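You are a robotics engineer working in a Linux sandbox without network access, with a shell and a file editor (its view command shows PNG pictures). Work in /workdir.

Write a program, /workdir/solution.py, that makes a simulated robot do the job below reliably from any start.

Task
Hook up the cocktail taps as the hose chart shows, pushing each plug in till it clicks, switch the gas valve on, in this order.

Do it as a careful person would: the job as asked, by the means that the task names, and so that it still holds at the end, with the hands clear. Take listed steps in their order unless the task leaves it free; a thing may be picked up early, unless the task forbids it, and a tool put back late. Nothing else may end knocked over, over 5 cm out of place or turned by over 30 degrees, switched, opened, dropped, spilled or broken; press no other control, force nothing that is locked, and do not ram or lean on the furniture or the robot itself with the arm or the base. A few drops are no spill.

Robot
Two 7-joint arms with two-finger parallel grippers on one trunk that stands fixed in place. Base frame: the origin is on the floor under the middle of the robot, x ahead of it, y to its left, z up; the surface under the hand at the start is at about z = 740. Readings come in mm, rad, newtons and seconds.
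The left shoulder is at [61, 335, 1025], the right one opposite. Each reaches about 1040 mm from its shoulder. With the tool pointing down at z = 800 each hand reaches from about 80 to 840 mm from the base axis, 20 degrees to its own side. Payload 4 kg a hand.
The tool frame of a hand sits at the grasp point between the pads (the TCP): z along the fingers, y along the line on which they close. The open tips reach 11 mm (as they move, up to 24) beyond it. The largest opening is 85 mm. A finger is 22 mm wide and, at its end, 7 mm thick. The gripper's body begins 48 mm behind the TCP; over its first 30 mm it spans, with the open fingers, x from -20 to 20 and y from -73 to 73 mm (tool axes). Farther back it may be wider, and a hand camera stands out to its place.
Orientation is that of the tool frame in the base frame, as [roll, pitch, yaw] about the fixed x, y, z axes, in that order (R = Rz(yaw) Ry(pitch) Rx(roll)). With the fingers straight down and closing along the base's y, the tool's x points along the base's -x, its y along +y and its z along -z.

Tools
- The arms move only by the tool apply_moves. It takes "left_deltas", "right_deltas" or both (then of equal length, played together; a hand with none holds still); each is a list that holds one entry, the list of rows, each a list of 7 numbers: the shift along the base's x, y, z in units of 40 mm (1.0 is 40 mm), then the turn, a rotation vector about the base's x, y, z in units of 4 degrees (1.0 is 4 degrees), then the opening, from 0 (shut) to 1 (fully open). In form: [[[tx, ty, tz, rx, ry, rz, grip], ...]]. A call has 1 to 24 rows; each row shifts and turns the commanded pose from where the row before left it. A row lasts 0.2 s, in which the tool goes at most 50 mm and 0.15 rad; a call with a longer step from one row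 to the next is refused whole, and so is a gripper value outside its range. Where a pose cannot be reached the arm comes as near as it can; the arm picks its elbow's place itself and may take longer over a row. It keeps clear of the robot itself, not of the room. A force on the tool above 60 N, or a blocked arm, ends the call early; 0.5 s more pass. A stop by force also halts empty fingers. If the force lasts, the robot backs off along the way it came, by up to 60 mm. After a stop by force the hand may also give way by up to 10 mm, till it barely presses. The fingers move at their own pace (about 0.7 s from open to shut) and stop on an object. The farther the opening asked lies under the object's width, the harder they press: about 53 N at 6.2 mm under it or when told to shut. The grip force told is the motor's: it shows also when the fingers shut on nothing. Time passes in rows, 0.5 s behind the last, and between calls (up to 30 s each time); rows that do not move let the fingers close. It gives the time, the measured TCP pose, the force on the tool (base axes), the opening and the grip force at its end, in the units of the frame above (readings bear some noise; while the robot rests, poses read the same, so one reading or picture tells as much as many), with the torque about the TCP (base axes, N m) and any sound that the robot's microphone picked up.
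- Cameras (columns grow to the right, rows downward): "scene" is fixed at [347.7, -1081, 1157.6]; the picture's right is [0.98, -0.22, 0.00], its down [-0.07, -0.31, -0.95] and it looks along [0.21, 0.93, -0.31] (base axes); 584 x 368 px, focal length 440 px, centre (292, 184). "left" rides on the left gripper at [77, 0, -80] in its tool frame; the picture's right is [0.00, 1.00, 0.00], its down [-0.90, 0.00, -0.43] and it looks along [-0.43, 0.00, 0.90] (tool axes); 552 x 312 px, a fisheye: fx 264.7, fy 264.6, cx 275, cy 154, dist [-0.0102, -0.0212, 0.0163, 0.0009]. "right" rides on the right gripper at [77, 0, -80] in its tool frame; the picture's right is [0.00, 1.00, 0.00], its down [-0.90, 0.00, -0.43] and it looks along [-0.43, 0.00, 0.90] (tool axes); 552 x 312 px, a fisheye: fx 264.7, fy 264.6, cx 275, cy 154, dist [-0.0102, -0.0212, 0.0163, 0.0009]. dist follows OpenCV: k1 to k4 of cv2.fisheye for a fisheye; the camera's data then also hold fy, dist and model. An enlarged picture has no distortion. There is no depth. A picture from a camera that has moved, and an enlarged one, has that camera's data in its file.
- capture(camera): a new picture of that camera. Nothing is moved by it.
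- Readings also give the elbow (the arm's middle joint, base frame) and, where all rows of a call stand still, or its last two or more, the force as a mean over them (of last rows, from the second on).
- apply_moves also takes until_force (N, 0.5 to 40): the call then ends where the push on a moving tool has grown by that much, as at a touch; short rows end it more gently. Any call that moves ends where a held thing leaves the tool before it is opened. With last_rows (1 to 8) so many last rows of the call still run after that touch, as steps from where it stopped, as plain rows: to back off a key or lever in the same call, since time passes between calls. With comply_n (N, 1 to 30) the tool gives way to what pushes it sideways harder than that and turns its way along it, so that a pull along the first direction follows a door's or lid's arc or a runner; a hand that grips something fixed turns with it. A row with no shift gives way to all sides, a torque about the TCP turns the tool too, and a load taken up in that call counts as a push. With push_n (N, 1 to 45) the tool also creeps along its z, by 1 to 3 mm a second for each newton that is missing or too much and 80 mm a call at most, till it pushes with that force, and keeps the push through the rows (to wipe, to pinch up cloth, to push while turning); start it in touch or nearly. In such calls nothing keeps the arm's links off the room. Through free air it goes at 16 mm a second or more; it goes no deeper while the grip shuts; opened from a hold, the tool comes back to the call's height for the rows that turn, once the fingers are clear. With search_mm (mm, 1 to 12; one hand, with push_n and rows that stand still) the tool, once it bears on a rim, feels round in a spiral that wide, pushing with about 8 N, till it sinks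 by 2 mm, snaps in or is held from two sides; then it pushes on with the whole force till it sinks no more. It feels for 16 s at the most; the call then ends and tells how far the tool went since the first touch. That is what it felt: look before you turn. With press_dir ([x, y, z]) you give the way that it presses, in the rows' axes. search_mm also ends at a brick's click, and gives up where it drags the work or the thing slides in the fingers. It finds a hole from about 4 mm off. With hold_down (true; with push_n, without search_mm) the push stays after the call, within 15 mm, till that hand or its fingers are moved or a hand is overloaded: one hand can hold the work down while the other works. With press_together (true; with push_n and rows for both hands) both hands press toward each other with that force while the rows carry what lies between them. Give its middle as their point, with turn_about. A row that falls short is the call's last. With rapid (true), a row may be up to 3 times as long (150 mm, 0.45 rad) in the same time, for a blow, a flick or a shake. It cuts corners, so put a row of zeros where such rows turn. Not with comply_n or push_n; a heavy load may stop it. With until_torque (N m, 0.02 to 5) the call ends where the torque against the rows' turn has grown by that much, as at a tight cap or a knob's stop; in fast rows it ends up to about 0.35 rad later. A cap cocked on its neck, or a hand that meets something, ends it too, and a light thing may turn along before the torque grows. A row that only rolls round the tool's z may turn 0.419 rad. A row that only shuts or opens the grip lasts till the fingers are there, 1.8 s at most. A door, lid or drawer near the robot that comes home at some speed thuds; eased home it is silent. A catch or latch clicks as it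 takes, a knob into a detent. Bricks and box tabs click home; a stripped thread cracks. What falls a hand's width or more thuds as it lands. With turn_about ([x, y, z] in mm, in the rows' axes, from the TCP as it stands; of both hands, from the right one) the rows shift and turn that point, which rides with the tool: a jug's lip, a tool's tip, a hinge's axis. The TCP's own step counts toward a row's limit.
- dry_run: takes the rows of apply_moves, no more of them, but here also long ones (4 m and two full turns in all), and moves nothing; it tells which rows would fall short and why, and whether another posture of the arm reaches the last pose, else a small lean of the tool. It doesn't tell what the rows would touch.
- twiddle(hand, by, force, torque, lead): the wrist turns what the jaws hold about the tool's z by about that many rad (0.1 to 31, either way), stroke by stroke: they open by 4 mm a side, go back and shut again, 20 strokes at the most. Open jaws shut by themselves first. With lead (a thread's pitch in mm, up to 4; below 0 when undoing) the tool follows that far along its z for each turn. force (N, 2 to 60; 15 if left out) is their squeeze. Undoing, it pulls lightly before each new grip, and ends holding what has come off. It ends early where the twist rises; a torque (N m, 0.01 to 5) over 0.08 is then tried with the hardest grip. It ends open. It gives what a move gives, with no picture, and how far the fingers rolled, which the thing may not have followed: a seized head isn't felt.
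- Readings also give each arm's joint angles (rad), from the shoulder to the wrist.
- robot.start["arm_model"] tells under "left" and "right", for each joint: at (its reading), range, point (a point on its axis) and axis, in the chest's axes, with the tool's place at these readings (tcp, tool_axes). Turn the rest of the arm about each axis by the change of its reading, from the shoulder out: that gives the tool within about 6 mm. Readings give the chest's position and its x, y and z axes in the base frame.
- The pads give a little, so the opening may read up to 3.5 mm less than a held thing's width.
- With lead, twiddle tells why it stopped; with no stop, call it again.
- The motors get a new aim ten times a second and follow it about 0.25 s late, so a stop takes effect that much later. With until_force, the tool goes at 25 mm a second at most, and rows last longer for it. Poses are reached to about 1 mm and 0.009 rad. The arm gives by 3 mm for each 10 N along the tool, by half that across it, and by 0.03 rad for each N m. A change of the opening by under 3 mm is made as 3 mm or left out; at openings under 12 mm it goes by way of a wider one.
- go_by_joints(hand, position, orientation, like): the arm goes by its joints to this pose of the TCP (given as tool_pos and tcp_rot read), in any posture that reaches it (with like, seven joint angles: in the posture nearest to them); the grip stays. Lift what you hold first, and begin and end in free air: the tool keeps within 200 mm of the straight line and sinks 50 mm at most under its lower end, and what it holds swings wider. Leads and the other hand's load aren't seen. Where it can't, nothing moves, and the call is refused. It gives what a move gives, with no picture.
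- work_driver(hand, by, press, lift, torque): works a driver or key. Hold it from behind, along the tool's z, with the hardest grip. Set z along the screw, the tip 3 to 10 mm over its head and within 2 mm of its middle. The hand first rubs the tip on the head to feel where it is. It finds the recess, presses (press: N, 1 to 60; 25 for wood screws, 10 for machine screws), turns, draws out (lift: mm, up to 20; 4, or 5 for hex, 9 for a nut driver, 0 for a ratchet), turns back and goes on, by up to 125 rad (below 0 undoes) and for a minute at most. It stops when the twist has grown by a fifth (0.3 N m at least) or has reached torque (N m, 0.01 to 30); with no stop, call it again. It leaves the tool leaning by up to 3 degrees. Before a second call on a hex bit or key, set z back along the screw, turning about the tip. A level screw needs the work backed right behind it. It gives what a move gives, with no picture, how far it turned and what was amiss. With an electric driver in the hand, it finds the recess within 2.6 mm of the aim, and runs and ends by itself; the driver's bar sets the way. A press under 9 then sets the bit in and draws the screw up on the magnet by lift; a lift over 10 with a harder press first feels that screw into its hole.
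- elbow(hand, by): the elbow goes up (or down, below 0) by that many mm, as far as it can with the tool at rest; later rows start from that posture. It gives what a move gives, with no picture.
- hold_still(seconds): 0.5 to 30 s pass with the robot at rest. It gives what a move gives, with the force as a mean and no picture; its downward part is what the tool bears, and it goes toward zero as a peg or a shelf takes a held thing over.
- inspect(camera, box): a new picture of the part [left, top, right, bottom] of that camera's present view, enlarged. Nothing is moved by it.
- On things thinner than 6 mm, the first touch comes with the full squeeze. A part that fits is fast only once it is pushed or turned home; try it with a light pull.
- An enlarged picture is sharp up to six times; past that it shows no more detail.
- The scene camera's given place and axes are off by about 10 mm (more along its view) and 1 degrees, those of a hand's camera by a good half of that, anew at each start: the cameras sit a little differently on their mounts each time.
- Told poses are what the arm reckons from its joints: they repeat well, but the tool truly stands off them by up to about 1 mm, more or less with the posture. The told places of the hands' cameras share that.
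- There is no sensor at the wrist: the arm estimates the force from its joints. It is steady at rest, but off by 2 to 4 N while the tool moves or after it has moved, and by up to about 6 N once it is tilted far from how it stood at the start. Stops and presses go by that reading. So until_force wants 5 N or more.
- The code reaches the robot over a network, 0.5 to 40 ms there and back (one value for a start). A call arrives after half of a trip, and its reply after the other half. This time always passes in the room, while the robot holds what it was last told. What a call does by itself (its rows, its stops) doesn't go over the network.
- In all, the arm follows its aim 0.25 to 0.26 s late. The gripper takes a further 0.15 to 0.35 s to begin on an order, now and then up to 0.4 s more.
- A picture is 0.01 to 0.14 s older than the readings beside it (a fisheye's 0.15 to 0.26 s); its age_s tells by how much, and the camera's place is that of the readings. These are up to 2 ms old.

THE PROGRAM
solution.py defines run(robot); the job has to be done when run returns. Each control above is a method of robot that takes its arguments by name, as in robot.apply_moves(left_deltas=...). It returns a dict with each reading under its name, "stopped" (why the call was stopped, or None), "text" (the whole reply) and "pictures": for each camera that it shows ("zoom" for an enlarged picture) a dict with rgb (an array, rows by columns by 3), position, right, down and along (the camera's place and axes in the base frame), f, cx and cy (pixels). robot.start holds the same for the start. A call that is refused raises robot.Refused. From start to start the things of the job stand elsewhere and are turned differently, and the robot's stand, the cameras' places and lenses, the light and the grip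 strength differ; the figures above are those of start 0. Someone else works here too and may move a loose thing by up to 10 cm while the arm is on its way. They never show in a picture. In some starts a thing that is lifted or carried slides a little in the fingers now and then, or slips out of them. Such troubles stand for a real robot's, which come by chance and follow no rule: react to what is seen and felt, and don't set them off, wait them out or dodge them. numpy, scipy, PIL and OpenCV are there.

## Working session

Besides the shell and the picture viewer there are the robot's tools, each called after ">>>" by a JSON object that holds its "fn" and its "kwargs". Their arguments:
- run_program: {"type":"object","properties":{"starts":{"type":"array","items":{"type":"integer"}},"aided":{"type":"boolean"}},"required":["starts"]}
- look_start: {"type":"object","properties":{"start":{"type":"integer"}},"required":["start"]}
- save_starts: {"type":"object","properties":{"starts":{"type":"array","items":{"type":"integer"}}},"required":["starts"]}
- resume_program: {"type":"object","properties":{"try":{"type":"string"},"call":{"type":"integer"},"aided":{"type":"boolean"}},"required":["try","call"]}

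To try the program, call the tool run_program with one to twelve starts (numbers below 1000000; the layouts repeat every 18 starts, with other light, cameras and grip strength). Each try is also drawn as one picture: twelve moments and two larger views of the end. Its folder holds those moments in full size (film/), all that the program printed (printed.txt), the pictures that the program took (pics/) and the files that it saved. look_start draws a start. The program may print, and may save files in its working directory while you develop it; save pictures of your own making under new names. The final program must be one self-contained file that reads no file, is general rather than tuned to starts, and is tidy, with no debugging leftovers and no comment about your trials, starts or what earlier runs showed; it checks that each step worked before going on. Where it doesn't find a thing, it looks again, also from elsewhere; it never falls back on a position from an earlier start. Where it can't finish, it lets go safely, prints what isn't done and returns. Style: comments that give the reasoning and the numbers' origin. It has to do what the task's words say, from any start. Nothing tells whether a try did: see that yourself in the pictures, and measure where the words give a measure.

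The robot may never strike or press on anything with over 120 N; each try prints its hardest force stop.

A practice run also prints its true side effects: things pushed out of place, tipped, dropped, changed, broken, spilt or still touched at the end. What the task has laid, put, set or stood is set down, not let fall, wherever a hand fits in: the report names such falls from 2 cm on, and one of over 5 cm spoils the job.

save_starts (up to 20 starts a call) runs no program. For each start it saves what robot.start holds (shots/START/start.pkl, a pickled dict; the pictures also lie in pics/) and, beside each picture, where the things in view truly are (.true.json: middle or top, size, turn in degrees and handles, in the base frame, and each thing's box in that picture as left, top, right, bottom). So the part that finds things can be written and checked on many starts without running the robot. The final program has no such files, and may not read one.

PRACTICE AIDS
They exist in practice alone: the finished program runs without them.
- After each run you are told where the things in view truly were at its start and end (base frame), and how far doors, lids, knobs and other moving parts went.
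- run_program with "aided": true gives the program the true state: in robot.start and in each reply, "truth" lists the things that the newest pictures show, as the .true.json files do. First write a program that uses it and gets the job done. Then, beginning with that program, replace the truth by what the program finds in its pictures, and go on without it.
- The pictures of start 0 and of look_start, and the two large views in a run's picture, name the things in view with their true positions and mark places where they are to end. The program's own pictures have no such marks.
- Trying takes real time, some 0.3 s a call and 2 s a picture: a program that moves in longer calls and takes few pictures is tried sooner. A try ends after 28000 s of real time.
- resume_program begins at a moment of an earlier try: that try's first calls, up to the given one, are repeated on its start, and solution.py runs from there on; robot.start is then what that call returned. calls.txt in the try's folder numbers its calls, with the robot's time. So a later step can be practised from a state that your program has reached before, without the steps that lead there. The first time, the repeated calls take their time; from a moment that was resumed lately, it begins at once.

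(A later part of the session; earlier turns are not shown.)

```bash
cd /workdir && ls && wc -l src/*.py && cat solution.py && cat dev.py
```

```text
__pycache__
build.sh
dev.py
lib0.py
main.py
pics
py
runs
shots
solution.py
src
start0
t1.py
t2.py
t3.py
t4.py
t5.py
t6.py
t7.py
t8.py
tl.py
v
   59 src/a_head.py
   92 src/b_view.py
  140 src/c_station.py
   98 src/d_chart.py
  210 src/e_plugs.py
  212 src/g_rig.py
  168 src/h_bench.py
  452 src/i_job.py
 1431 total
import sys
sys.path.insert(0,'/workdir')
import dev
def run(robot): dev.run(robot)
import pickle, time, sys, numpy as np, cv2, traceback
import main
from main import *
def true_plugs(T):
    out=[]; hoses=[t for t in T if 'hose' in t['name']]
    for t in T:
        if 'plug' not in t['name']: continue
        c=np.array(t['centre']); best=(1e9,None,None)
        for k,h in enumerate(hoses):
            if h['name'][0]!=t['name'][0]: continue
            for e in h['corners'][:2]:
                d=abs(np.linalg.norm(c-e)-25.5)
                if d<best[0]: best=(d,np.array(e),tuple(h['centre']))
        if best[0]>3: yaw=None
        else:
            d=c-best[1]; yaw=np.degrees(np.arctan2(d[1],d[0]))
            e=(t['yaw']+90-yaw+90)%180-90
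            if abs(e)<4: yaw+=e
        out.append(dict(colour=t['name'].split()[0],c=c,yaw=yaw,hose=best[2]))
    return out
S={'n':0,'calls':0,'job':None,'depth':0}
LOG=None
def log(*a):
    j=S['job']; t=j.rig.reading['time_s'] if j else 0
    print(f"{t:5.0f} c{S['calls']}"+' '*S['depth'],*a,file=LOG,flush=True)
def fmt(x):
    st=S['job'].station if S['job'] else None
    if isinstance(x,Plug):
        if x.at is None: return f"<{x.colour[0]} ?>"
        o,s=st.local(x.at); return f"<{x.colour[0]} {o:.0f},{s:.0f} y{x.yaw:.0f} s{x.score:.2f}>"
    if isinstance(x,Grip): return f"[{x.hand} a{x.along} o{x.opening} {'up' if x.upright else 'tow'} {np.round(x.pose.angles[1:])} c{x.cost:.0f}]"
    if isinstance(x,TopView): return 'top'
    if isinstance(x,np.ndarray):
        if x.shape==(3,) and st is not None and x[2]>500: return '(%.1f,%.1f,%.1f)'%(*st.local(x),x[2]-740)
        return str(x.round(1))
    if isinstance(x,(list,tuple)): return '('+' '.join(fmt(y) for y in x)+')'
    if isinstance(x,float): return f'{x:.1f}'
    return str(x)
def hook(robot,save=True):
    """Log what the program does and save every view it takes."""
    global LOG; LOG=open('log.txt','w')
    for name in ('capture','inspect','apply_moves','go_by_joints','hold_still','elbow','dry_run'):
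        def wrapf(f,name):
            def g(**k):
                S['calls']+=1
                try: r=f(**k)
                except robot.Refused as e: log('REFUSED',name,str(e)[:150]); raise
                if 'truth' in r: S['truth']=r['truth']
                extra=[l[:170] for l in r['text'].split('\n') if l and not l.startswith(('left_','right_','chest','time_s')) and name not in('capture','inspect')]
                if extra: log('!',*extra,*[f"{h} F{r[h+'_ft_force']} g{r[h+'_finger_gap']}" for h in HANDS if h+'_deltas' in k])
                if any('reach' in l for l in extra): log('  joints',*[np.round(r[h+'_joint angles'],1) for h in HANDS],*[r[h+'_tool_pos'] for h in HANDS])
                return r
            return g
        setattr(robot,name,wrapf(getattr(robot,name),name))
    for name in ('capture','zoom'):
        def wrapv(f):
            def g(self,hand,*a,**k):
                v=f(self,hand,*a,**k); S['n']+=1
                fr=sys._getframe(1); tag=fr.f_code.co_name
                if tag=='look_down':
                    while tag in('look_down','<listcomp>'): fr=fr.f_back; tag=fr.f_code.co_name
                p=dict(v.picture); p.update(tcp=v.tcp,R=v.tool_axes,mount=self.mount[hand],truth=S.get('truth'),hand=hand,gap=self.gap(hand),time=self.reading['time_s'],station=(S['job'].station.origin,S['job'].station.yaw) if S['job'].station else None)
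                ok,buf=cv2.imencode('.jpg',p.pop('rgb'),[1,97]); p['jpg']=buf
                if save: pickle.dump(p,open(f"v{S['n']:03d}_{tag.replace('_','')}_{hand}.pkl",'wb'))
                return v
            return g
        setattr(Rig,name,wrapv(getattr(Rig,name)))
    def trace(cls,name,before=True,after=None):
        f=getattr(cls,name,None)
        if f is None: return
        def g(self,*a,**k):
            if isinstance(self,Job): S['job']=self
            if before: log(name,*map(fmt,a)); S['depth']+=1
            try: r=f(self,*a,**k)
            finally:
                if before: S['depth']-=1
            if after: log(name,'->',after(self,a,r))
            return r
        setattr(cls,name,g)
    res=lambda s,a,r: fmt(r)
    trace(Job,'find_units',False,lambda s,a,r:s.station); trace(Job,'read_links',False,lambda s,a,r:s.links)
    trace(Job,'calibrate',False,lambda s,a,r:f"{s.station.origin.round(1)} {s.station.yaw:.2f} {[s.rig.mount[h][0].round(1) for h in HANDS]}")
    trace(Job,'survey',False,lambda s,a,r:f"v{S['n']} "+' '.join(map(fmt,s.bench.loose)))
    trace(Job,'choose',False,res); trace(Job,'poise'); trace(Job,'fetch')
    trace(Job,'look_closely',False,lambda s,a,r:f"v{S['n']} {fmt(r)} {fmt(a[1])}")
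    trace(Job,'close_on',False,lambda s,a,r:f"{fmt(a[0])} {r} gap {s.rig.gap(a[0].hand)} dz {(s.rig.at(a[0].hand)-a[0].pose.at).round(1)}")
    trace(Job,'tow',False,lambda s,a,r:fmt(a[1])); trace(Job,'draw_out',True,res); trace(Job,'insert',True,res)
    trace(Job,'sight_held',False,lambda s,a,r:f"v{S['n']} mid {a[0].middle.round(1)} tilt {np.degrees(np.arctan2(a[0].axis[2],-a[0].axis[0])):.1f} gap {s.rig.gap(a[0].hand)} sock {(r-a[2]).round(1)}")
    trace(Job,'push_home',False,lambda s,a,r:f"{r} tcp {fmt(s.rig.at(a[0] if isinstance(a[0],str) else a[0].hand))}")
    for n in ('seat_depth','handle','reseat','turn_valve','check'): trace(Job,n,False,lambda s,a,r:f"v{S['n']} {fmt(a)} {fmt(r)}")
    f=Job.seek
    def seek(self,plugs,tops):
        f(self,plugs,tops)
        if len(tops)==1: log('watch',f"v{S['n']}",fmt(plugs))
    Job.seek=seek
    g=Job.hook_up
    def hook_up(self):
        pickle.dump(dict(station=self.station,mount=self.rig.mount,links=self.links,lens=self.rig.lens,shoulder=self.rig.shoulder,start={k:v for k,v in robot.start.items() if k in('arm_model','pictures')}),open('state.pkl','wb'))
        g(self)
    Job.hook_up=hook_up
def run(robot):
    hook(robot); t=time.time()
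    try: main.run(robot)
    except Exception: traceback.print_exc(file=LOG); traceback.print_exc(limit=-2)
    j=S['job']; print('seated',sorted(j.bench.seated) if j.bench else None,'real',round(time.time()-t)); LOG.close()
```

```bash
cd /workdir && cat src/a_head.py src/b_view.py src/c_station.py
```

```text
"""Hook up the cocktail taps as the hose chart shows, then open the gas valve.

Plan
  1. Find the row of units by their coloured labels and read the chart.
  2. Find the ten sockets, and with them and the fingers calibrate both hand cameras.
  3. For each line of the chart: take a plug of a hose of that colour, draw the hose
     along until the other camera sees which plug follows (that is its other end), push
     the first plug in, then fetch the second and push it in.
  4. Look that all plugs sit, and only then turn the valve.

Lengths are in mm, angles in degrees, places in the base frame, unless said otherwise.
"""
import itertools
import math
from dataclasses import dataclass

import cv2
import numpy as np
from scipy.ndimage import map_coordinates
from scipy.optimize import least_squares, linear_sum_assignment, minimize
from scipy.spatial.transform import Rotation

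TABLE = 740.0                    # the surface under the hands, from the task's description
UP = np.array([0.0, 0.0, 1.0])

# The equipment's own dimensions, measured in calibrated pictures of it.
UNITS = ("GAS", "SOUR", "HIGHBALL", "CHILLER", "TAPS")      # from left to right
PORTS = ("GAS A", "GAS B", "SOUR GAS", "SOUR OUT", "HIGHBALL GAS", "HIGHBALL OUT",
         "CHILLER IN", "CHILLER OUT", "TAPS 1", "TAPS 2")
UNIT_PITCH = 170.0               # from the middle of one unit to the next
SOCKET_SIDE = 30.0               # a unit's two sockets lie this far beside its middle
SOCKET_HEIGHT = 55.0             # over the table
LABEL_HEIGHT = 95.5              # middle of the 112 x 26 label strip over the table
FRONT = (124.0, 114.0)           # width and height of a unit's front
COUNTER_DEPTH = 350.0            # from the fronts to the counter's near edge
COUNTER_ENDS = (250.0, -1010.0)  # its ends, to the left of the middle of GAS
HOLE_RADIUS = 4.2
PLUG_RADIUS = 8.0
BODY_HALF = 16.0                 # half the length of a plug's coloured body
TIP = 31.0                       # from the middle of the body to the tip of the steel nipple
HOSE_SPAN = 555.0                # from plug to plug when a hose lies straight


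class Failure(Exception):
    """The job cannot go on; the text says why."""


def unit(v):
    return np.asarray(v, float) / np.linalg.norm(v)


def heading(yaw):
    return np.array([math.cos(math.radians(yaw)), math.sin(math.radians(yaw)), 0.0])


def wrap(angle):
    return (angle + 180.0) % 360.0 - 180.0


# ---------------------------------------------------------------------------- pictures

class View:
    """A hand camera's picture, with the tool's pose and the camera's mount on the tool.

    The camera's place is worked out from the tool's, so that a better mount can be
    put in later and so that what is seen is told in the same terms as the moves.
    """

    def __init__(self, picture, tcp, tool_axes, mount, hand=None):
        self.picture, self.hand = picture, hand
        self.rgb = np.ascontiguousarray(picture["rgb"])
        self.tcp, self.tool_axes = tcp, tool_axes
        self.position = tcp + tool_axes @ mount[0]
        self.axes = tool_axes @ mount[1]            # columns: right, down, along
        self.focal = np.array([picture["f"], picture.get("fy", picture["f"])])
        self.centre = np.array([picture["cx"], picture["cy"]])
        self.dist = picture["dist"] if picture.get("model") == "fisheye" else None

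    def remounted(self, mount):
        return View(self.picture, self.tcp, self.tool_axes, mount, self.hand)

    def _bend(self, angle):
        return 1 + angle ** 2 * np.polyval(self.dist[::-1], angle ** 2)

    def pixel(self, points):
        q = (np.asarray(points, float) - self.position) @ self.axes
        if self.dist is None:
            scale = 1 / np.maximum(q[..., 2], 1e-3)
        else:
            radius = np.hypot(q[..., 0], q[..., 1]) + 1e-9
            angle = np.minimum(np.arctan2(radius, q[..., 2]), 1.5)
            scale = angle * self._bend(angle) / radius
        return self.centre + self.focal * q[..., :2] * scale[..., None]

    def ray(self, pixels):
        q = (np.asarray(pixels, float) - self.centre) / self.focal
        radius = np.hypot(q[..., 0], q[..., 1]) + 1e-9
        angle = np.arctan(radius) if self.dist is None else radius
        if self.dist is not None:
            for _ in range(6):
                angle = radius / self._bend(angle)
        across = q * (np.sin(angle) / radius)[..., None]
        return np.concatenate([across, np.cos(angle)[..., None]], -1) @ self.axes.T

    def shows(self, points, margin=2):
        uv = self.pixel(points)
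        height, width = self.rgb.shape[:2]
        inside = ((uv >= margin) & (uv <= [width - 1 - margin, height - 1 - margin])).all(-1)
        if self.dist is not None:                   # the fisheye's corners are black
            inside &= np.linalg.norm(uv - self.centre, axis=-1) < 272 - margin
        return inside

    def sample(self, points, image=None):
        """The picture's colours, or those of a filtered copy, at a 2-d array of places."""
        uv = self.pixel(points).astype(np.float32)
        image = self.rgb.astype(np.float32) if image is None else image
        return cv2.remap(image, uv[..., 0], uv[..., 1], cv2.INTER_LINEAR,
                         borderMode=cv2.BORDER_REPLICATE)


def grid(middle, across, down, half_across, half_down, step):
    """Places on a plane, as the pixels of a picture of it would lie."""
    u = np.arange(-round(half_across / step), round(half_across / step) + 1) * step
    v = np.arange(-round(half_down / step), round(half_down / step) + 1) * step
    return (np.asarray(middle, float) + u[None, :, None] * np.asarray(across, float)
            + v[:, None, None] * np.asarray(down, float))


def log_colour(rgb):
    """In logarithms, light and colour cast are offsets; the 12 tames the grain in the dark."""
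    return np.log(np.asarray(rgb, np.float32) + 12)


def chroma(logs):
    return np.stack([logs[..., 0] - logs[..., 1], logs[..., 2] - logs[..., 1]], -1)


def disc(diameter):
    size = max(1, int(round(diameter))) | 1
    return cv2.getStructuringElement(cv2.MORPH_ELLIPSE, (size, size))


# Which way each label's colour lies from grey, as (log red/green, log blue/green).
LABEL_HUES = np.array([unit(h) for h in ((1.0, 0.0), (0.2, -1.0), (-0.9, -0.4), (-0.8, 0.6))])


def hue_strength(tint, hue):
    """How far a tint goes toward a hue, less what it strays from it."""
    return tint @ hue - np.abs(tint @ [-hue[1], hue[0]])


# ---------------------------------------------------------------------------- the units

@dataclass
class Station:
    """The row of units: the middle between the GAS sockets, and the way plugs go in."""
    origin: np.ndarray
    yaw: float

    @property
    def inward(self):
        return heading(self.yaw)

    @property
    def left(self):
        return heading(self.yaw + 90)

    def place(self, out, side, height):
        """The point `out` before the fronts, `side` left of GAS, `height` over the table."""
        return self.origin - out * self.inward + side * self.left + (height - SOCKET_HEIGHT) * UP

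    def local(self, points):
        d = np.asarray(points) - self.origin
        return -d @ self.inward, d @ self.left

    def on_counter(self, points, margin):
        """Whether places lie on the free counter, `margin` inside its three edges."""
        out, side = self.local(points)
        return ((out > 8) & (out < COUNTER_DEPTH - margin)
                & (side < COUNTER_ENDS[0] - margin) & (side > COUNTER_ENDS[1] + margin))

    def socket(self, port):
        side = -UNIT_PITCH * (port // 2) + (-SOCKET_SIDE if port % 2 else SOCKET_SIDE)
        return self.place(0, side, SOCKET_HEIGHT)


def find_station(views):
    """Roughly place the row by its red, yellow, green and blue labels, or give None.

    The kegs and the chart have these colours too, but only the labels stand in one
    line at the labels' height with bare steel right under them.
    """
    step = 4.0
    places = grid([650, 0, 0], [0, 1, 0], [1, 0, 0], 720, 300, step)
    label, steel = places + (TABLE + LABEL_HEIGHT) * UP, places + (TABLE + 35) * UP
    evidence = np.zeros((4,) + places.shape[:2], np.float32)
    for view in views:
        tint = chroma(log_colour(view.sample(label))) - chroma(log_colour(view.sample(steel)))
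        seen = view.shows(label) & view.shows(steel)
        for k, hue in enumerate(LABEL_HUES):
            strength = (np.clip(hue_strength(tint, hue) / 0.3, 0, 1) * seen).astype(np.float32)
            strip = cv2.blur(strength, (int(112 / step) | 1, 3))
            evidence[k] = np.maximum(evidence[k], cv2.GaussianBlur(strip, (0, 0), 1.0))
    best = (0.0, None)
    for yaw in np.arange(-20.0, 20.1, 1.0):
        shifted = []
        for k in range(4):
            dx, dy, _ = -heading(yaw + 90) * UNIT_PITCH * k / step
            shifted.append(cv2.warpAffine(evidence[k], np.float32([[1, 0, -dy], [0, 1, -dx]]),
                                          evidence.shape[:0:-1]))
        total = np.sqrt(np.array(shifted)).mean(0)      # the root favours all four over a few
        at = np.unravel_index(total.argmax(), total.shape)
        if total[at] > best[0]:
            best = (total[at], Station(places[at] + (TABLE + SOCKET_HEIGHT) * UP, yaw))
    return best[1] if best[0] > 0.5 else None


def find_socket(view, station, guess, reach):
    """Where the view's ray to the socket near `guess` meets the fronts, or None.

    A socket is a dark hole in a brass hexagon 17 mm across; the brass tells it from
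    the letters and screws beside it.
    """
    step, ring = 0.25, 7.5
    places = grid(guess, -station.left, -UP, reach + 13, reach + 13, step)
    logs = log_colour(view.sample(places))
    radius = np.linalg.norm(grid([0, 0], [1, 0], [0, 1], 13, 13, step), axis=-1)

    def mean_over(values, inner, outer):
        weight = np.clip((outer - radius) / step, 0, 1) * np.clip((radius - inner) / step, 0, 1)
        return cv2.filter2D(values, -1, (weight / weight.sum()).astype(np.float32))

    red, warm = logs[..., 0].copy(), logs[..., 0] - logs[..., 2]
    hole = mean_over(red, HOLE_RADIUS, ring) - mean_over(red, -1, HOLE_RADIUS)
    brass = mean_over(warm, 5.5, 8.0) - mean_over(warm, 10.5, 13.0)
    allowed = (np.abs(places - guess).max(-1) <= reach) & (brass > 0.1) & view.shows(places, 12)
    hole = np.where(allowed, hole, 0)
    at = np.unravel_index(hole.argmax(), hole.shape)
    return places[at] if hole[at] > 0.15 else None


def sight_sockets(view, station, reach):
    """The sockets that a view shows near where they are expected, as (port, pixel)."""
    sightings = []
    for port in range(len(PORTS)):
        guess = station.socket(port)
        # Farther off or at a flatter angle a hole is only a few pixels wide.
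        line = guess - view.position
        if view.shows(guess, 20) and np.linalg.norm(line) < 380 and unit(line) @ station.inward > 0.4:
            found = find_socket(view, station, guess, reach)
            if found is not None:
                sightings.append((port, view.pixel(found)))
    return sightings


def calibrate(views, station, told):
    """Fit the row's place and both cameras' mounts to the sockets seen in the views.

    `views` holds (hand, view) and `told` the mounts as the robot tells them. Gives the
    station, the mounts and for each hand how many sightings agree with the fit.
    """
    def unpack(p):
        mounts = {hand: (told[hand][0] + q[:3],
                         Rotation.from_rotvec(q[3:], degrees=True).as_matrix() @ told[hand][1])
                  for hand, q in zip(told, p[4:].reshape(2, 6))}
        return Station(station.origin + p[:3], station.yaw + p[3]), mounts

    def misses(p, sightings):
        """By how many mm each sighting's ray passes its socket."""
        row, mounts = unpack(p)
        gaps = []
        for hand, view, port, pixel in sightings:
            view = view.remounted(mounts[hand])
            gaps.append(np.cross(row.socket(port) - view.position, view.ray(pixel)))
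        return np.reshape(gaps, (-1, 3))

    # What may be expected of each unknown: the labels give the row to 20 mm and 2 degrees,
    # the table's height is told, and the mounts are off by about 6 mm and 0.6 degrees.
    spread = np.array([20, 20, 1, 2] + ([6] * 3 + [0.6] * 3) * 2)
    p = np.zeros(len(spread))
    for reach, tolerance in ((26, 2.0), (5, 0.7)):
        row, mounts = unpack(p)
        sightings = [(hand, view, *s) for hand, view in views
                     for s in sight_sockets(view.remounted(mounts[hand]), row, reach)]
        p = least_squares(lambda p: np.r_[misses(p, sightings).ravel() / tolerance, p / spread],
                          p, loss="cauchy", x_scale=spread).x
    good = np.linalg.norm(misses(p, sightings), axis=1) < 2
    counts = {hand: sum(ok for ok, s in zip(good, sightings) if s[0] == hand) for hand in told}
    return (*unpack(p), counts)
```

```bash
cd /workdir && cat src/d_chart.py src/e_plugs.py
```

```text
# ---------------------------------------------------------------------------- the chart

def chart_blocks(view, station):
    """Flatten the chart: give the places of a picture of it, 100 pixels to a block, or None.

    The chart stands upright behind the row. Its distance does not matter, so the view
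    is cast on any plane along the row and scaled by the blocks found there.
    """
    middle = view.position + 500 * station.inward
    places = grid(middle, -station.left, -UP, 640, 300, 2.0)
    logs = log_colour(view.sample(places))
    seen = view.shows(places)
    tint = chroma(logs)
    light = logs.mean(-1)
    tint -= np.median(tint[seen & (light > np.percentile(light[seen], 40))], axis=0) * 0.5
    blobs = []
    for hue in LABEL_HUES[[0, 2, 3]]:           # the wooden wall is too like the yellow block
        mask = ((hue_strength(tint, hue) > 0.2) & seen).astype(np.uint8)
        mask = cv2.morphologyEx(mask, cv2.MORPH_CLOSE, np.ones((1, 5), np.uint8))
        filled = np.zeros_like(mask)
        outlines, _ = cv2.findContours(mask, cv2.RETR_EXTERNAL, cv2.CHAIN_APPROX_SIMPLE)
        cv2.drawContours(filled, outlines, -1, 1, -1)
        filled = cv2.morphologyEx(filled, cv2.MORPH_OPEN, np.ones((13, 13), np.uint8))
        boxes = cv2.connectedComponentsWithStats(filled)[2][1:, :4].astype(float)
        # Each block goes by the middle of its top edge: below, lines of its colour hang on.
        blobs.append([(np.array([u + (width - 1) / 2, v]), width) for u, v, width, height in boxes
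                      if 0.6 < width / height < 1.6])
    best = (0.25, None)
    for red, red_width in blobs[0]:
        for green, green_width in blobs[1]:
            for blue, blue_width in blobs[2]:
                pitch = (blue - red) / 3
                if pitch[0] < 15:
                    continue
                widths = np.array([red_width, green_width, blue_width]) / pitch[0]
                misfit = (np.linalg.norm(green - red - 2 * pitch) / pitch[0]
                          + np.abs(widths - CHART_BLOCK).mean() + abs(pitch[1] / pitch[0]))
                if misfit < best[0]:
                    best = (misfit, (green, pitch))
    if best[1] is None:
        return None
    green, pitch = best[1]
    across = 2.0 * (-station.left * pitch[0] - UP * pitch[1]) / 100
    down = np.cross(station.inward, across)
    down *= -np.sign(down[2])
    start = places[0, 0] + 2.0 * (-station.left * green[0] - UP * green[1])
    return grid(start + 90 * down, across, down, 260, 100, 1.0)


CHART_BLOCK = 0.86               # a block's width, in pitches
CHART_PORT = 22                  # its ports lie so many hundredths of a pitch beside its middle
CHART_LINE = 8                   # the width of a drawn hose, in hundredths of a pitch


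def read_chart(view, station):
    """The chart's lines as (port, port, colour), or None if they don't add up.

    Every line runs down from a port, across, and up to another. So each port's line is
    followed down to where it ends and then sideways to where that ends; crossing lines
    don't break a run. Both ends of a line have to name each other.
    """
    places = chart_blocks(view, station)
    if places is None:
        return None
    top = 98                                    # a little under the blocks' lower edge
    places = places[top:]
    if not view.shows(places[:85, 20:-20]).all():
        return None
    logs = log_colour(view.sample(places))
    green = cv2.GaussianBlur(logs[..., 1].copy(), (0, 0), 0.7)
    # Red lines are dark in green; white ones have dark outlines, which closing joins.
    ink = cv2.morphologyEx(green, cv2.MORPH_BLACKHAT, disc(2 * CHART_LINE))
    ink = cv2.morphologyEx(ink, cv2.MORPH_CLOSE, np.ones((CHART_LINE + 1,) * 2, np.uint8))
    redness = chroma(logs)[..., 0] - np.median(chroma(logs)[..., 0])
    columns = []
    for port in range(len(PORTS)):
        guess = 60 + 100 * (port // 2) + (CHART_PORT if port % 2 else -CHART_PORT)
        near = np.arange(guess - 7, guess + 8)
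        profile = cv2.blur(ink[:8].mean(0)[None], (CHART_LINE - 1, 1))[0]
        columns.append(near[profile[near].argmax()])
    faintest = min(ink[:8, c].mean() for c in columns)
    drawn = cv2.dilate(ink, np.ones((3, 3), np.uint8)) > max(0.5 * faintest, 0.04)

    def run(cells):
        return len(cells) if cells.all() else int(cells.argmin())

    partners = []
    for column in columns:
        row = max(0, run(drawn[:, column]) - CHART_LINE // 2 - 2)
        right, left = run(drawn[row, column:]), run(drawn[row, column::-1])
        end = column + (right - CHART_LINE // 2 if right > left else CHART_LINE // 2 - left)
        partners.append(int(np.abs(np.array(columns) - end).argmin()))
    colours = ["red" if redness[:8, c].mean() > 0.4 else "white" for c in columns]
    if any(j == i or partners[j] != i or colours[i] != colours[j] for i, j in enumerate(partners)):
        return None
    return [(i, j, colours[i]) for i, j in enumerate(partners) if i < j]


# ---------------------------------------------------------------------------- plugs

@dataclass(eq=False)
class Plug:
    """A plug: the middle of its body, the way its nipple points, and how well it was seen."""
    colour: str
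    at: np.ndarray
    axis: np.ndarray
    score: float = 0.0

    @property
    def yaw(self):
        return math.degrees(math.atan2(self.axis[1], self.axis[0]))

    @property
    def pitch(self):
        return math.degrees(math.asin(self.axis[2]))


def standing_out(logs, colour):
    """The measure in which a plug of this colour exceeds whatever lies round it."""
    return logs[..., 0] - logs[..., 1] if colour == "red" else logs[..., 1]


def firmness(contrast):
    """From 0 to 1 for an edge: a faint one in the sun must count nearly as a strong one."""
    contrast = np.maximum(contrast, 0)
    return contrast / (contrast + 0.12)


def plug_edges(slant):
    """Points on a plug's visible edges, three to an edge, from its profile in close-ups.

    `slant` is the cotangent of the angle between the axis and the line of sight. The
    rows are (along, across, toward the camera, outward along, outward across). Each edge
    comes with its weight and whether the plug's colour lies on its inner side.
    """
    stretch = math.hypot(1, slant)               # lengths along the axis look shorter by this
    far = 1 if slant > 0 else -1                 # the half of a rim that makes the front outline

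    def flank(first, last, radius, side):
        return [(a, side * radius, 0, 0, side) for a in np.linspace(first, last, 3)]

    def rim(along, radius, acrosses, half, outward):
        return [(along, b, half * math.sqrt(radius ** 2 - b ** 2), outward * stretch, 0.5 * b / radius)
                for b in acrosses]

    middle = (-1.8, 0, 1.8)
    edges = [(rim(TIP, 2.0, (-1, 0, 1), far, 1), 1.0, False),
             (rim(15.1, 7.5 if slant > 0 else 3.3, middle, 1, 1), 1.0, False),
             (rim(-BODY_HALF, 5.2, middle, 1, -1), 1.0, False),          # body to ferrule
             (rim(-23.7, 3.3, middle, 1, -1), 1.0, False)]               # ferrule to hose
    for side in (-1, 1):
        edges += [(flank(a, a + 6.5, PLUG_RADIUS, side), 1.0, True) for a in (-12.0, -2.5, 7.0)]
        edges += [(rim(15.3, 7.6, side * np.array([4.8, 5.6, 6.4]), far, 1), 1.5, True),
                  (rim(-14.5, 7.6, side * np.array([5.9, 6.4, 6.9]), -far, -1), 1.0, True),
                  (flank(min(18 + 8 * max(slant, 0), 27), 28.5, 3.3, side), 0.7, False),
                  (flank(-21, -23.5, 4.5, side), 0.3, False)]
    rows, weights, coloured = zip(*edges)
    return np.array(rows, float), np.array(weights), np.array(coloured)


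def fit_plug(view, guess, spread):
    """Lay the plug's edges on those of the picture, starting from a guess.

    `spread` tells how far off the guess may be: along, across and up in mm, then yaw and
    pitch in degrees; 0 keeps a value. The score is about 0.75 for a clear plug.
    """
    spread = np.array(spread, float)
    left = heading(guess.yaw + 90)
    frame = np.array([guess.axis, left, np.cross(guess.axis, left)])
    line = guess.at - view.position
    rows, weights, coloured = plug_edges(line @ guess.axis / np.linalg.norm(np.cross(line, guess.axis)))
    pixel = np.linalg.norm(line) / view.focal[0]
    logs = log_colour(view.rgb)

    def place(changes):
        axes = guess.axis + np.tan(np.radians(changes[:, 3:])) @ frame[1:]
        return guess.at + changes[:, :3] @ frame, axes / np.linalg.norm(axes, axis=1, keepdims=True)

    def scores(changes, image, width):
        middles, axes = place(changes)
        sides = np.cross(axes, middles - view.position)
        sides /= np.linalg.norm(sides, axis=1, keepdims=True)
        outward = np.pad(rows[..., 3:], ((0, 0), (0, 0), (0, 1)))
        own = np.stack([rows[..., :3] + way * width * outward for way in (-1, 1)]).reshape(-1, 3)
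        points = middles[:, None] + own @ np.stack([axes, sides, np.cross(axes, sides)], 1)
        inner, outer = view.sample(points, image).reshape(len(changes), 2, -1, 3, 3).swapaxes(0, 1)
        step = inner - outer
        each = np.where(coloured[:, None], firmness(standing_out(step, guess.colour)),
                        firmness(np.abs(step).max(-1))).mean(-1)
        # A geometric mean, so that a few strong edges can't make up for missing ones.
        return np.exp(np.log(each + 0.15) @ weights / weights.sum()) - 0.15

    free = spread > 0
    moves = np.zeros((3 ** free.sum(), 5))
    moves[:, free] = list(itertools.product((0, -1, 1), repeat=free.sum()))
    moves *= [1, 1, 1, 2.5, 5]
    if free[2]:                                  # the picture changes least along the line of sight
        moves[:, :3] = moves[:, :3] @ np.array([[1, 0, 0], [0, 1, 0], 4 * frame @ unit(line)])
    change = np.zeros(5)
    for width in np.maximum((2.0, 1.2, 0.7, 0.5), 1.3 * pixel):      # from blunt to sharp
        image = cv2.GaussianBlur(logs, (0, 0), 0.45 * width / pixel)
        for size in (0.6 * width, 0.25 * width):
            for _ in range(12):
                tried = change + moves * size
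                found = scores(tried, image, width)
                best = (found - 0.01 * ((tried[:, free] / spread[free]) ** 2).sum(1)).argmax()
                change, score = tried[best], found[best]
                if best == 0:
                    break
    middles, axes = place(change[None])
    return Plug(guess.colour, middles[0], axes[0], score)


def fit_lying(view, guess):
    """Fit a plug on the table either way round. Two hoses that cross have much the same
    outline, so the score is marked down if the body is patchy or duller than its hose."""
    plug = max((fit_plug(view, Plug(guess.colour, guess.at, way * guess.axis), (4, 3, 0, 8, 0))
                for way in (-1, 1)), key=lambda fit: fit.score)
    side = unit(np.cross(plug.axis, plug.at - view.position))
    body = log_colour(view.sample(grid(plug.at, plug.axis, side, 10, 5, 2.5)))
    around = log_colour(view.sample(grid(plug.at, plug.axis, side, 40, 24, 4.0)))
    if (np.median(standing_out(body, "red")) > 0.45) != (plug.colour == "red"):
        plug.score = 0.0
    body, around = standing_out(body, plug.colour), standing_out(around, plug.colour)
    patchy = np.median(np.ptp(body, axis=0)) - 0.25
    dull = np.percentile(around, 90) - np.median(body)
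    plug.score -= 0.15 * max(patchy, 0) + 0.3 * max(dull, 0)
    return plug


class TopView:
    """A view cast on the plane of the lying plugs' axes, one pixel to the millimetre."""

    def __init__(self, view, middle, half_length, half_depth, station):
        self.view = view
        self.axes = np.array([-station.left, -station.inward])
        self.places = grid([middle[0], middle[1], TABLE + PLUG_RADIUS], *self.axes,
                           half_length, half_depth, 1.0)
        self.seen = view.shows(self.places, 8) & station.on_counter(self.places, -10)
        self.logs = cv2.GaussianBlur(log_colour(view.sample(self.places)), (0, 0), 0.9)
        self.clutter = self._clutter()

    def _cells(self, points):
        uv = np.rint((np.asarray(points) - self.places[0, 0]) @ self.axes.T).astype(int)
        inside = np.clip(uv, 0, np.array(self.seen.shape[::-1]) - 1)
        return (inside[..., 1], inside[..., 0]), (inside == uv).all(-1)

    def covers(self, points):
        cells, inside = self._cells(points)
        return inside & self.seen[cells]

    def taken(self, points):
        """Whether a hose or plug is seen at these places."""
        return self.covers(points) & self.clutter[self._cells(points)[0]]

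    def _clutter(self):
        # Hoses are both narrow and lighter than most of what lies round them; a patch of
        # sun is only the latter, a strip of table between two shadows only the former.
        light = self.logs[..., 0].copy()
        narrow = cv2.morphologyEx(light, cv2.MORPH_TOPHAT, disc(15))
        lighter = light - cv2.medianBlur((light * 44 + 0.5).astype(np.uint8), 61) / 44
        peak = cv2.dilate(narrow, disc(7))
        burnt_out = light > log_colour(245)
        white = (narrow > np.maximum(0.14, 0.5 * peak)) & ((lighter > 0.14) | burnt_out)
        white |= burnt_out & (narrow > 0.06)
        red = standing_out(self.logs, "red")
        mask = (white | (red - np.median(red) > 0.45)).astype(np.uint8)
        return cv2.morphologyEx(mask, cv2.MORPH_OPEN, disc(3)) > 0

    def plugs(self, colour, most):
        """Plugs of this colour, the best seen first: oblongs of a body's size are
        sought in all places and directions, and the `most` best are then fitted."""
        rim, (height, width) = 24, self.seen.shape
        padded = np.pad(standing_out(self.logs, colour), rim, mode="edge")

        def read(yaw, along, across):
            u, v = np.rint(self.axes @ (along * heading(yaw) + across * heading(yaw + 90))).astype(int)
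            return padded[rim + v:rim + v + height:2, rim + u:rim + u + width:2]

        yaws, oblong = np.arange(0.0, 180.0, 7.5), []
        for yaw in yaws:
            total = 0
            for i, j in itertools.product((-1, 1), repeat=2):
                flank = sum(read(yaw, a * i, 5.5 * j) - read(yaw, a * i, 10.5 * j) for a in (3, 11)) / 2
                corner = read(yaw, 11 * i, 5.5 * j) - read(yaw, 21 * i, 6.5 * j)
                total = total + np.log(firmness(flank) + 0.1) + np.log(firmness(corner) + 0.1)
            oblong.append(np.exp(total / 8) - 0.1)
        best, yaw_at = np.max(oblong, 0) * self.seen[::2, ::2], yaws[np.argmax(oblong, 0)]
        places, found = self.places[::2, ::2], []
        for _ in range(most):
            at = np.unravel_index(best.argmax(), best.shape)
            if best[at] < 0.2:
                break
            best[np.linalg.norm(places - places[at], axis=-1) < 13] = 0
            found.append(fit_lying(self.view, Plug(colour, places[at], heading(yaw_at[at]))))
        return distinct(found)


def distinct(plugs):
    """Of plugs that lie in one another's place, keep the best seen."""
    kept = []
    for plug in sorted(plugs, key=lambda plug: -plug.score):
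        if all(abs((plug.at - k.at) @ k.axis) > 28 or np.linalg.norm(np.cross(plug.at - k.at, k.axis)) > 11
               for k in kept):
            kept.append(plug)
    return kept
```

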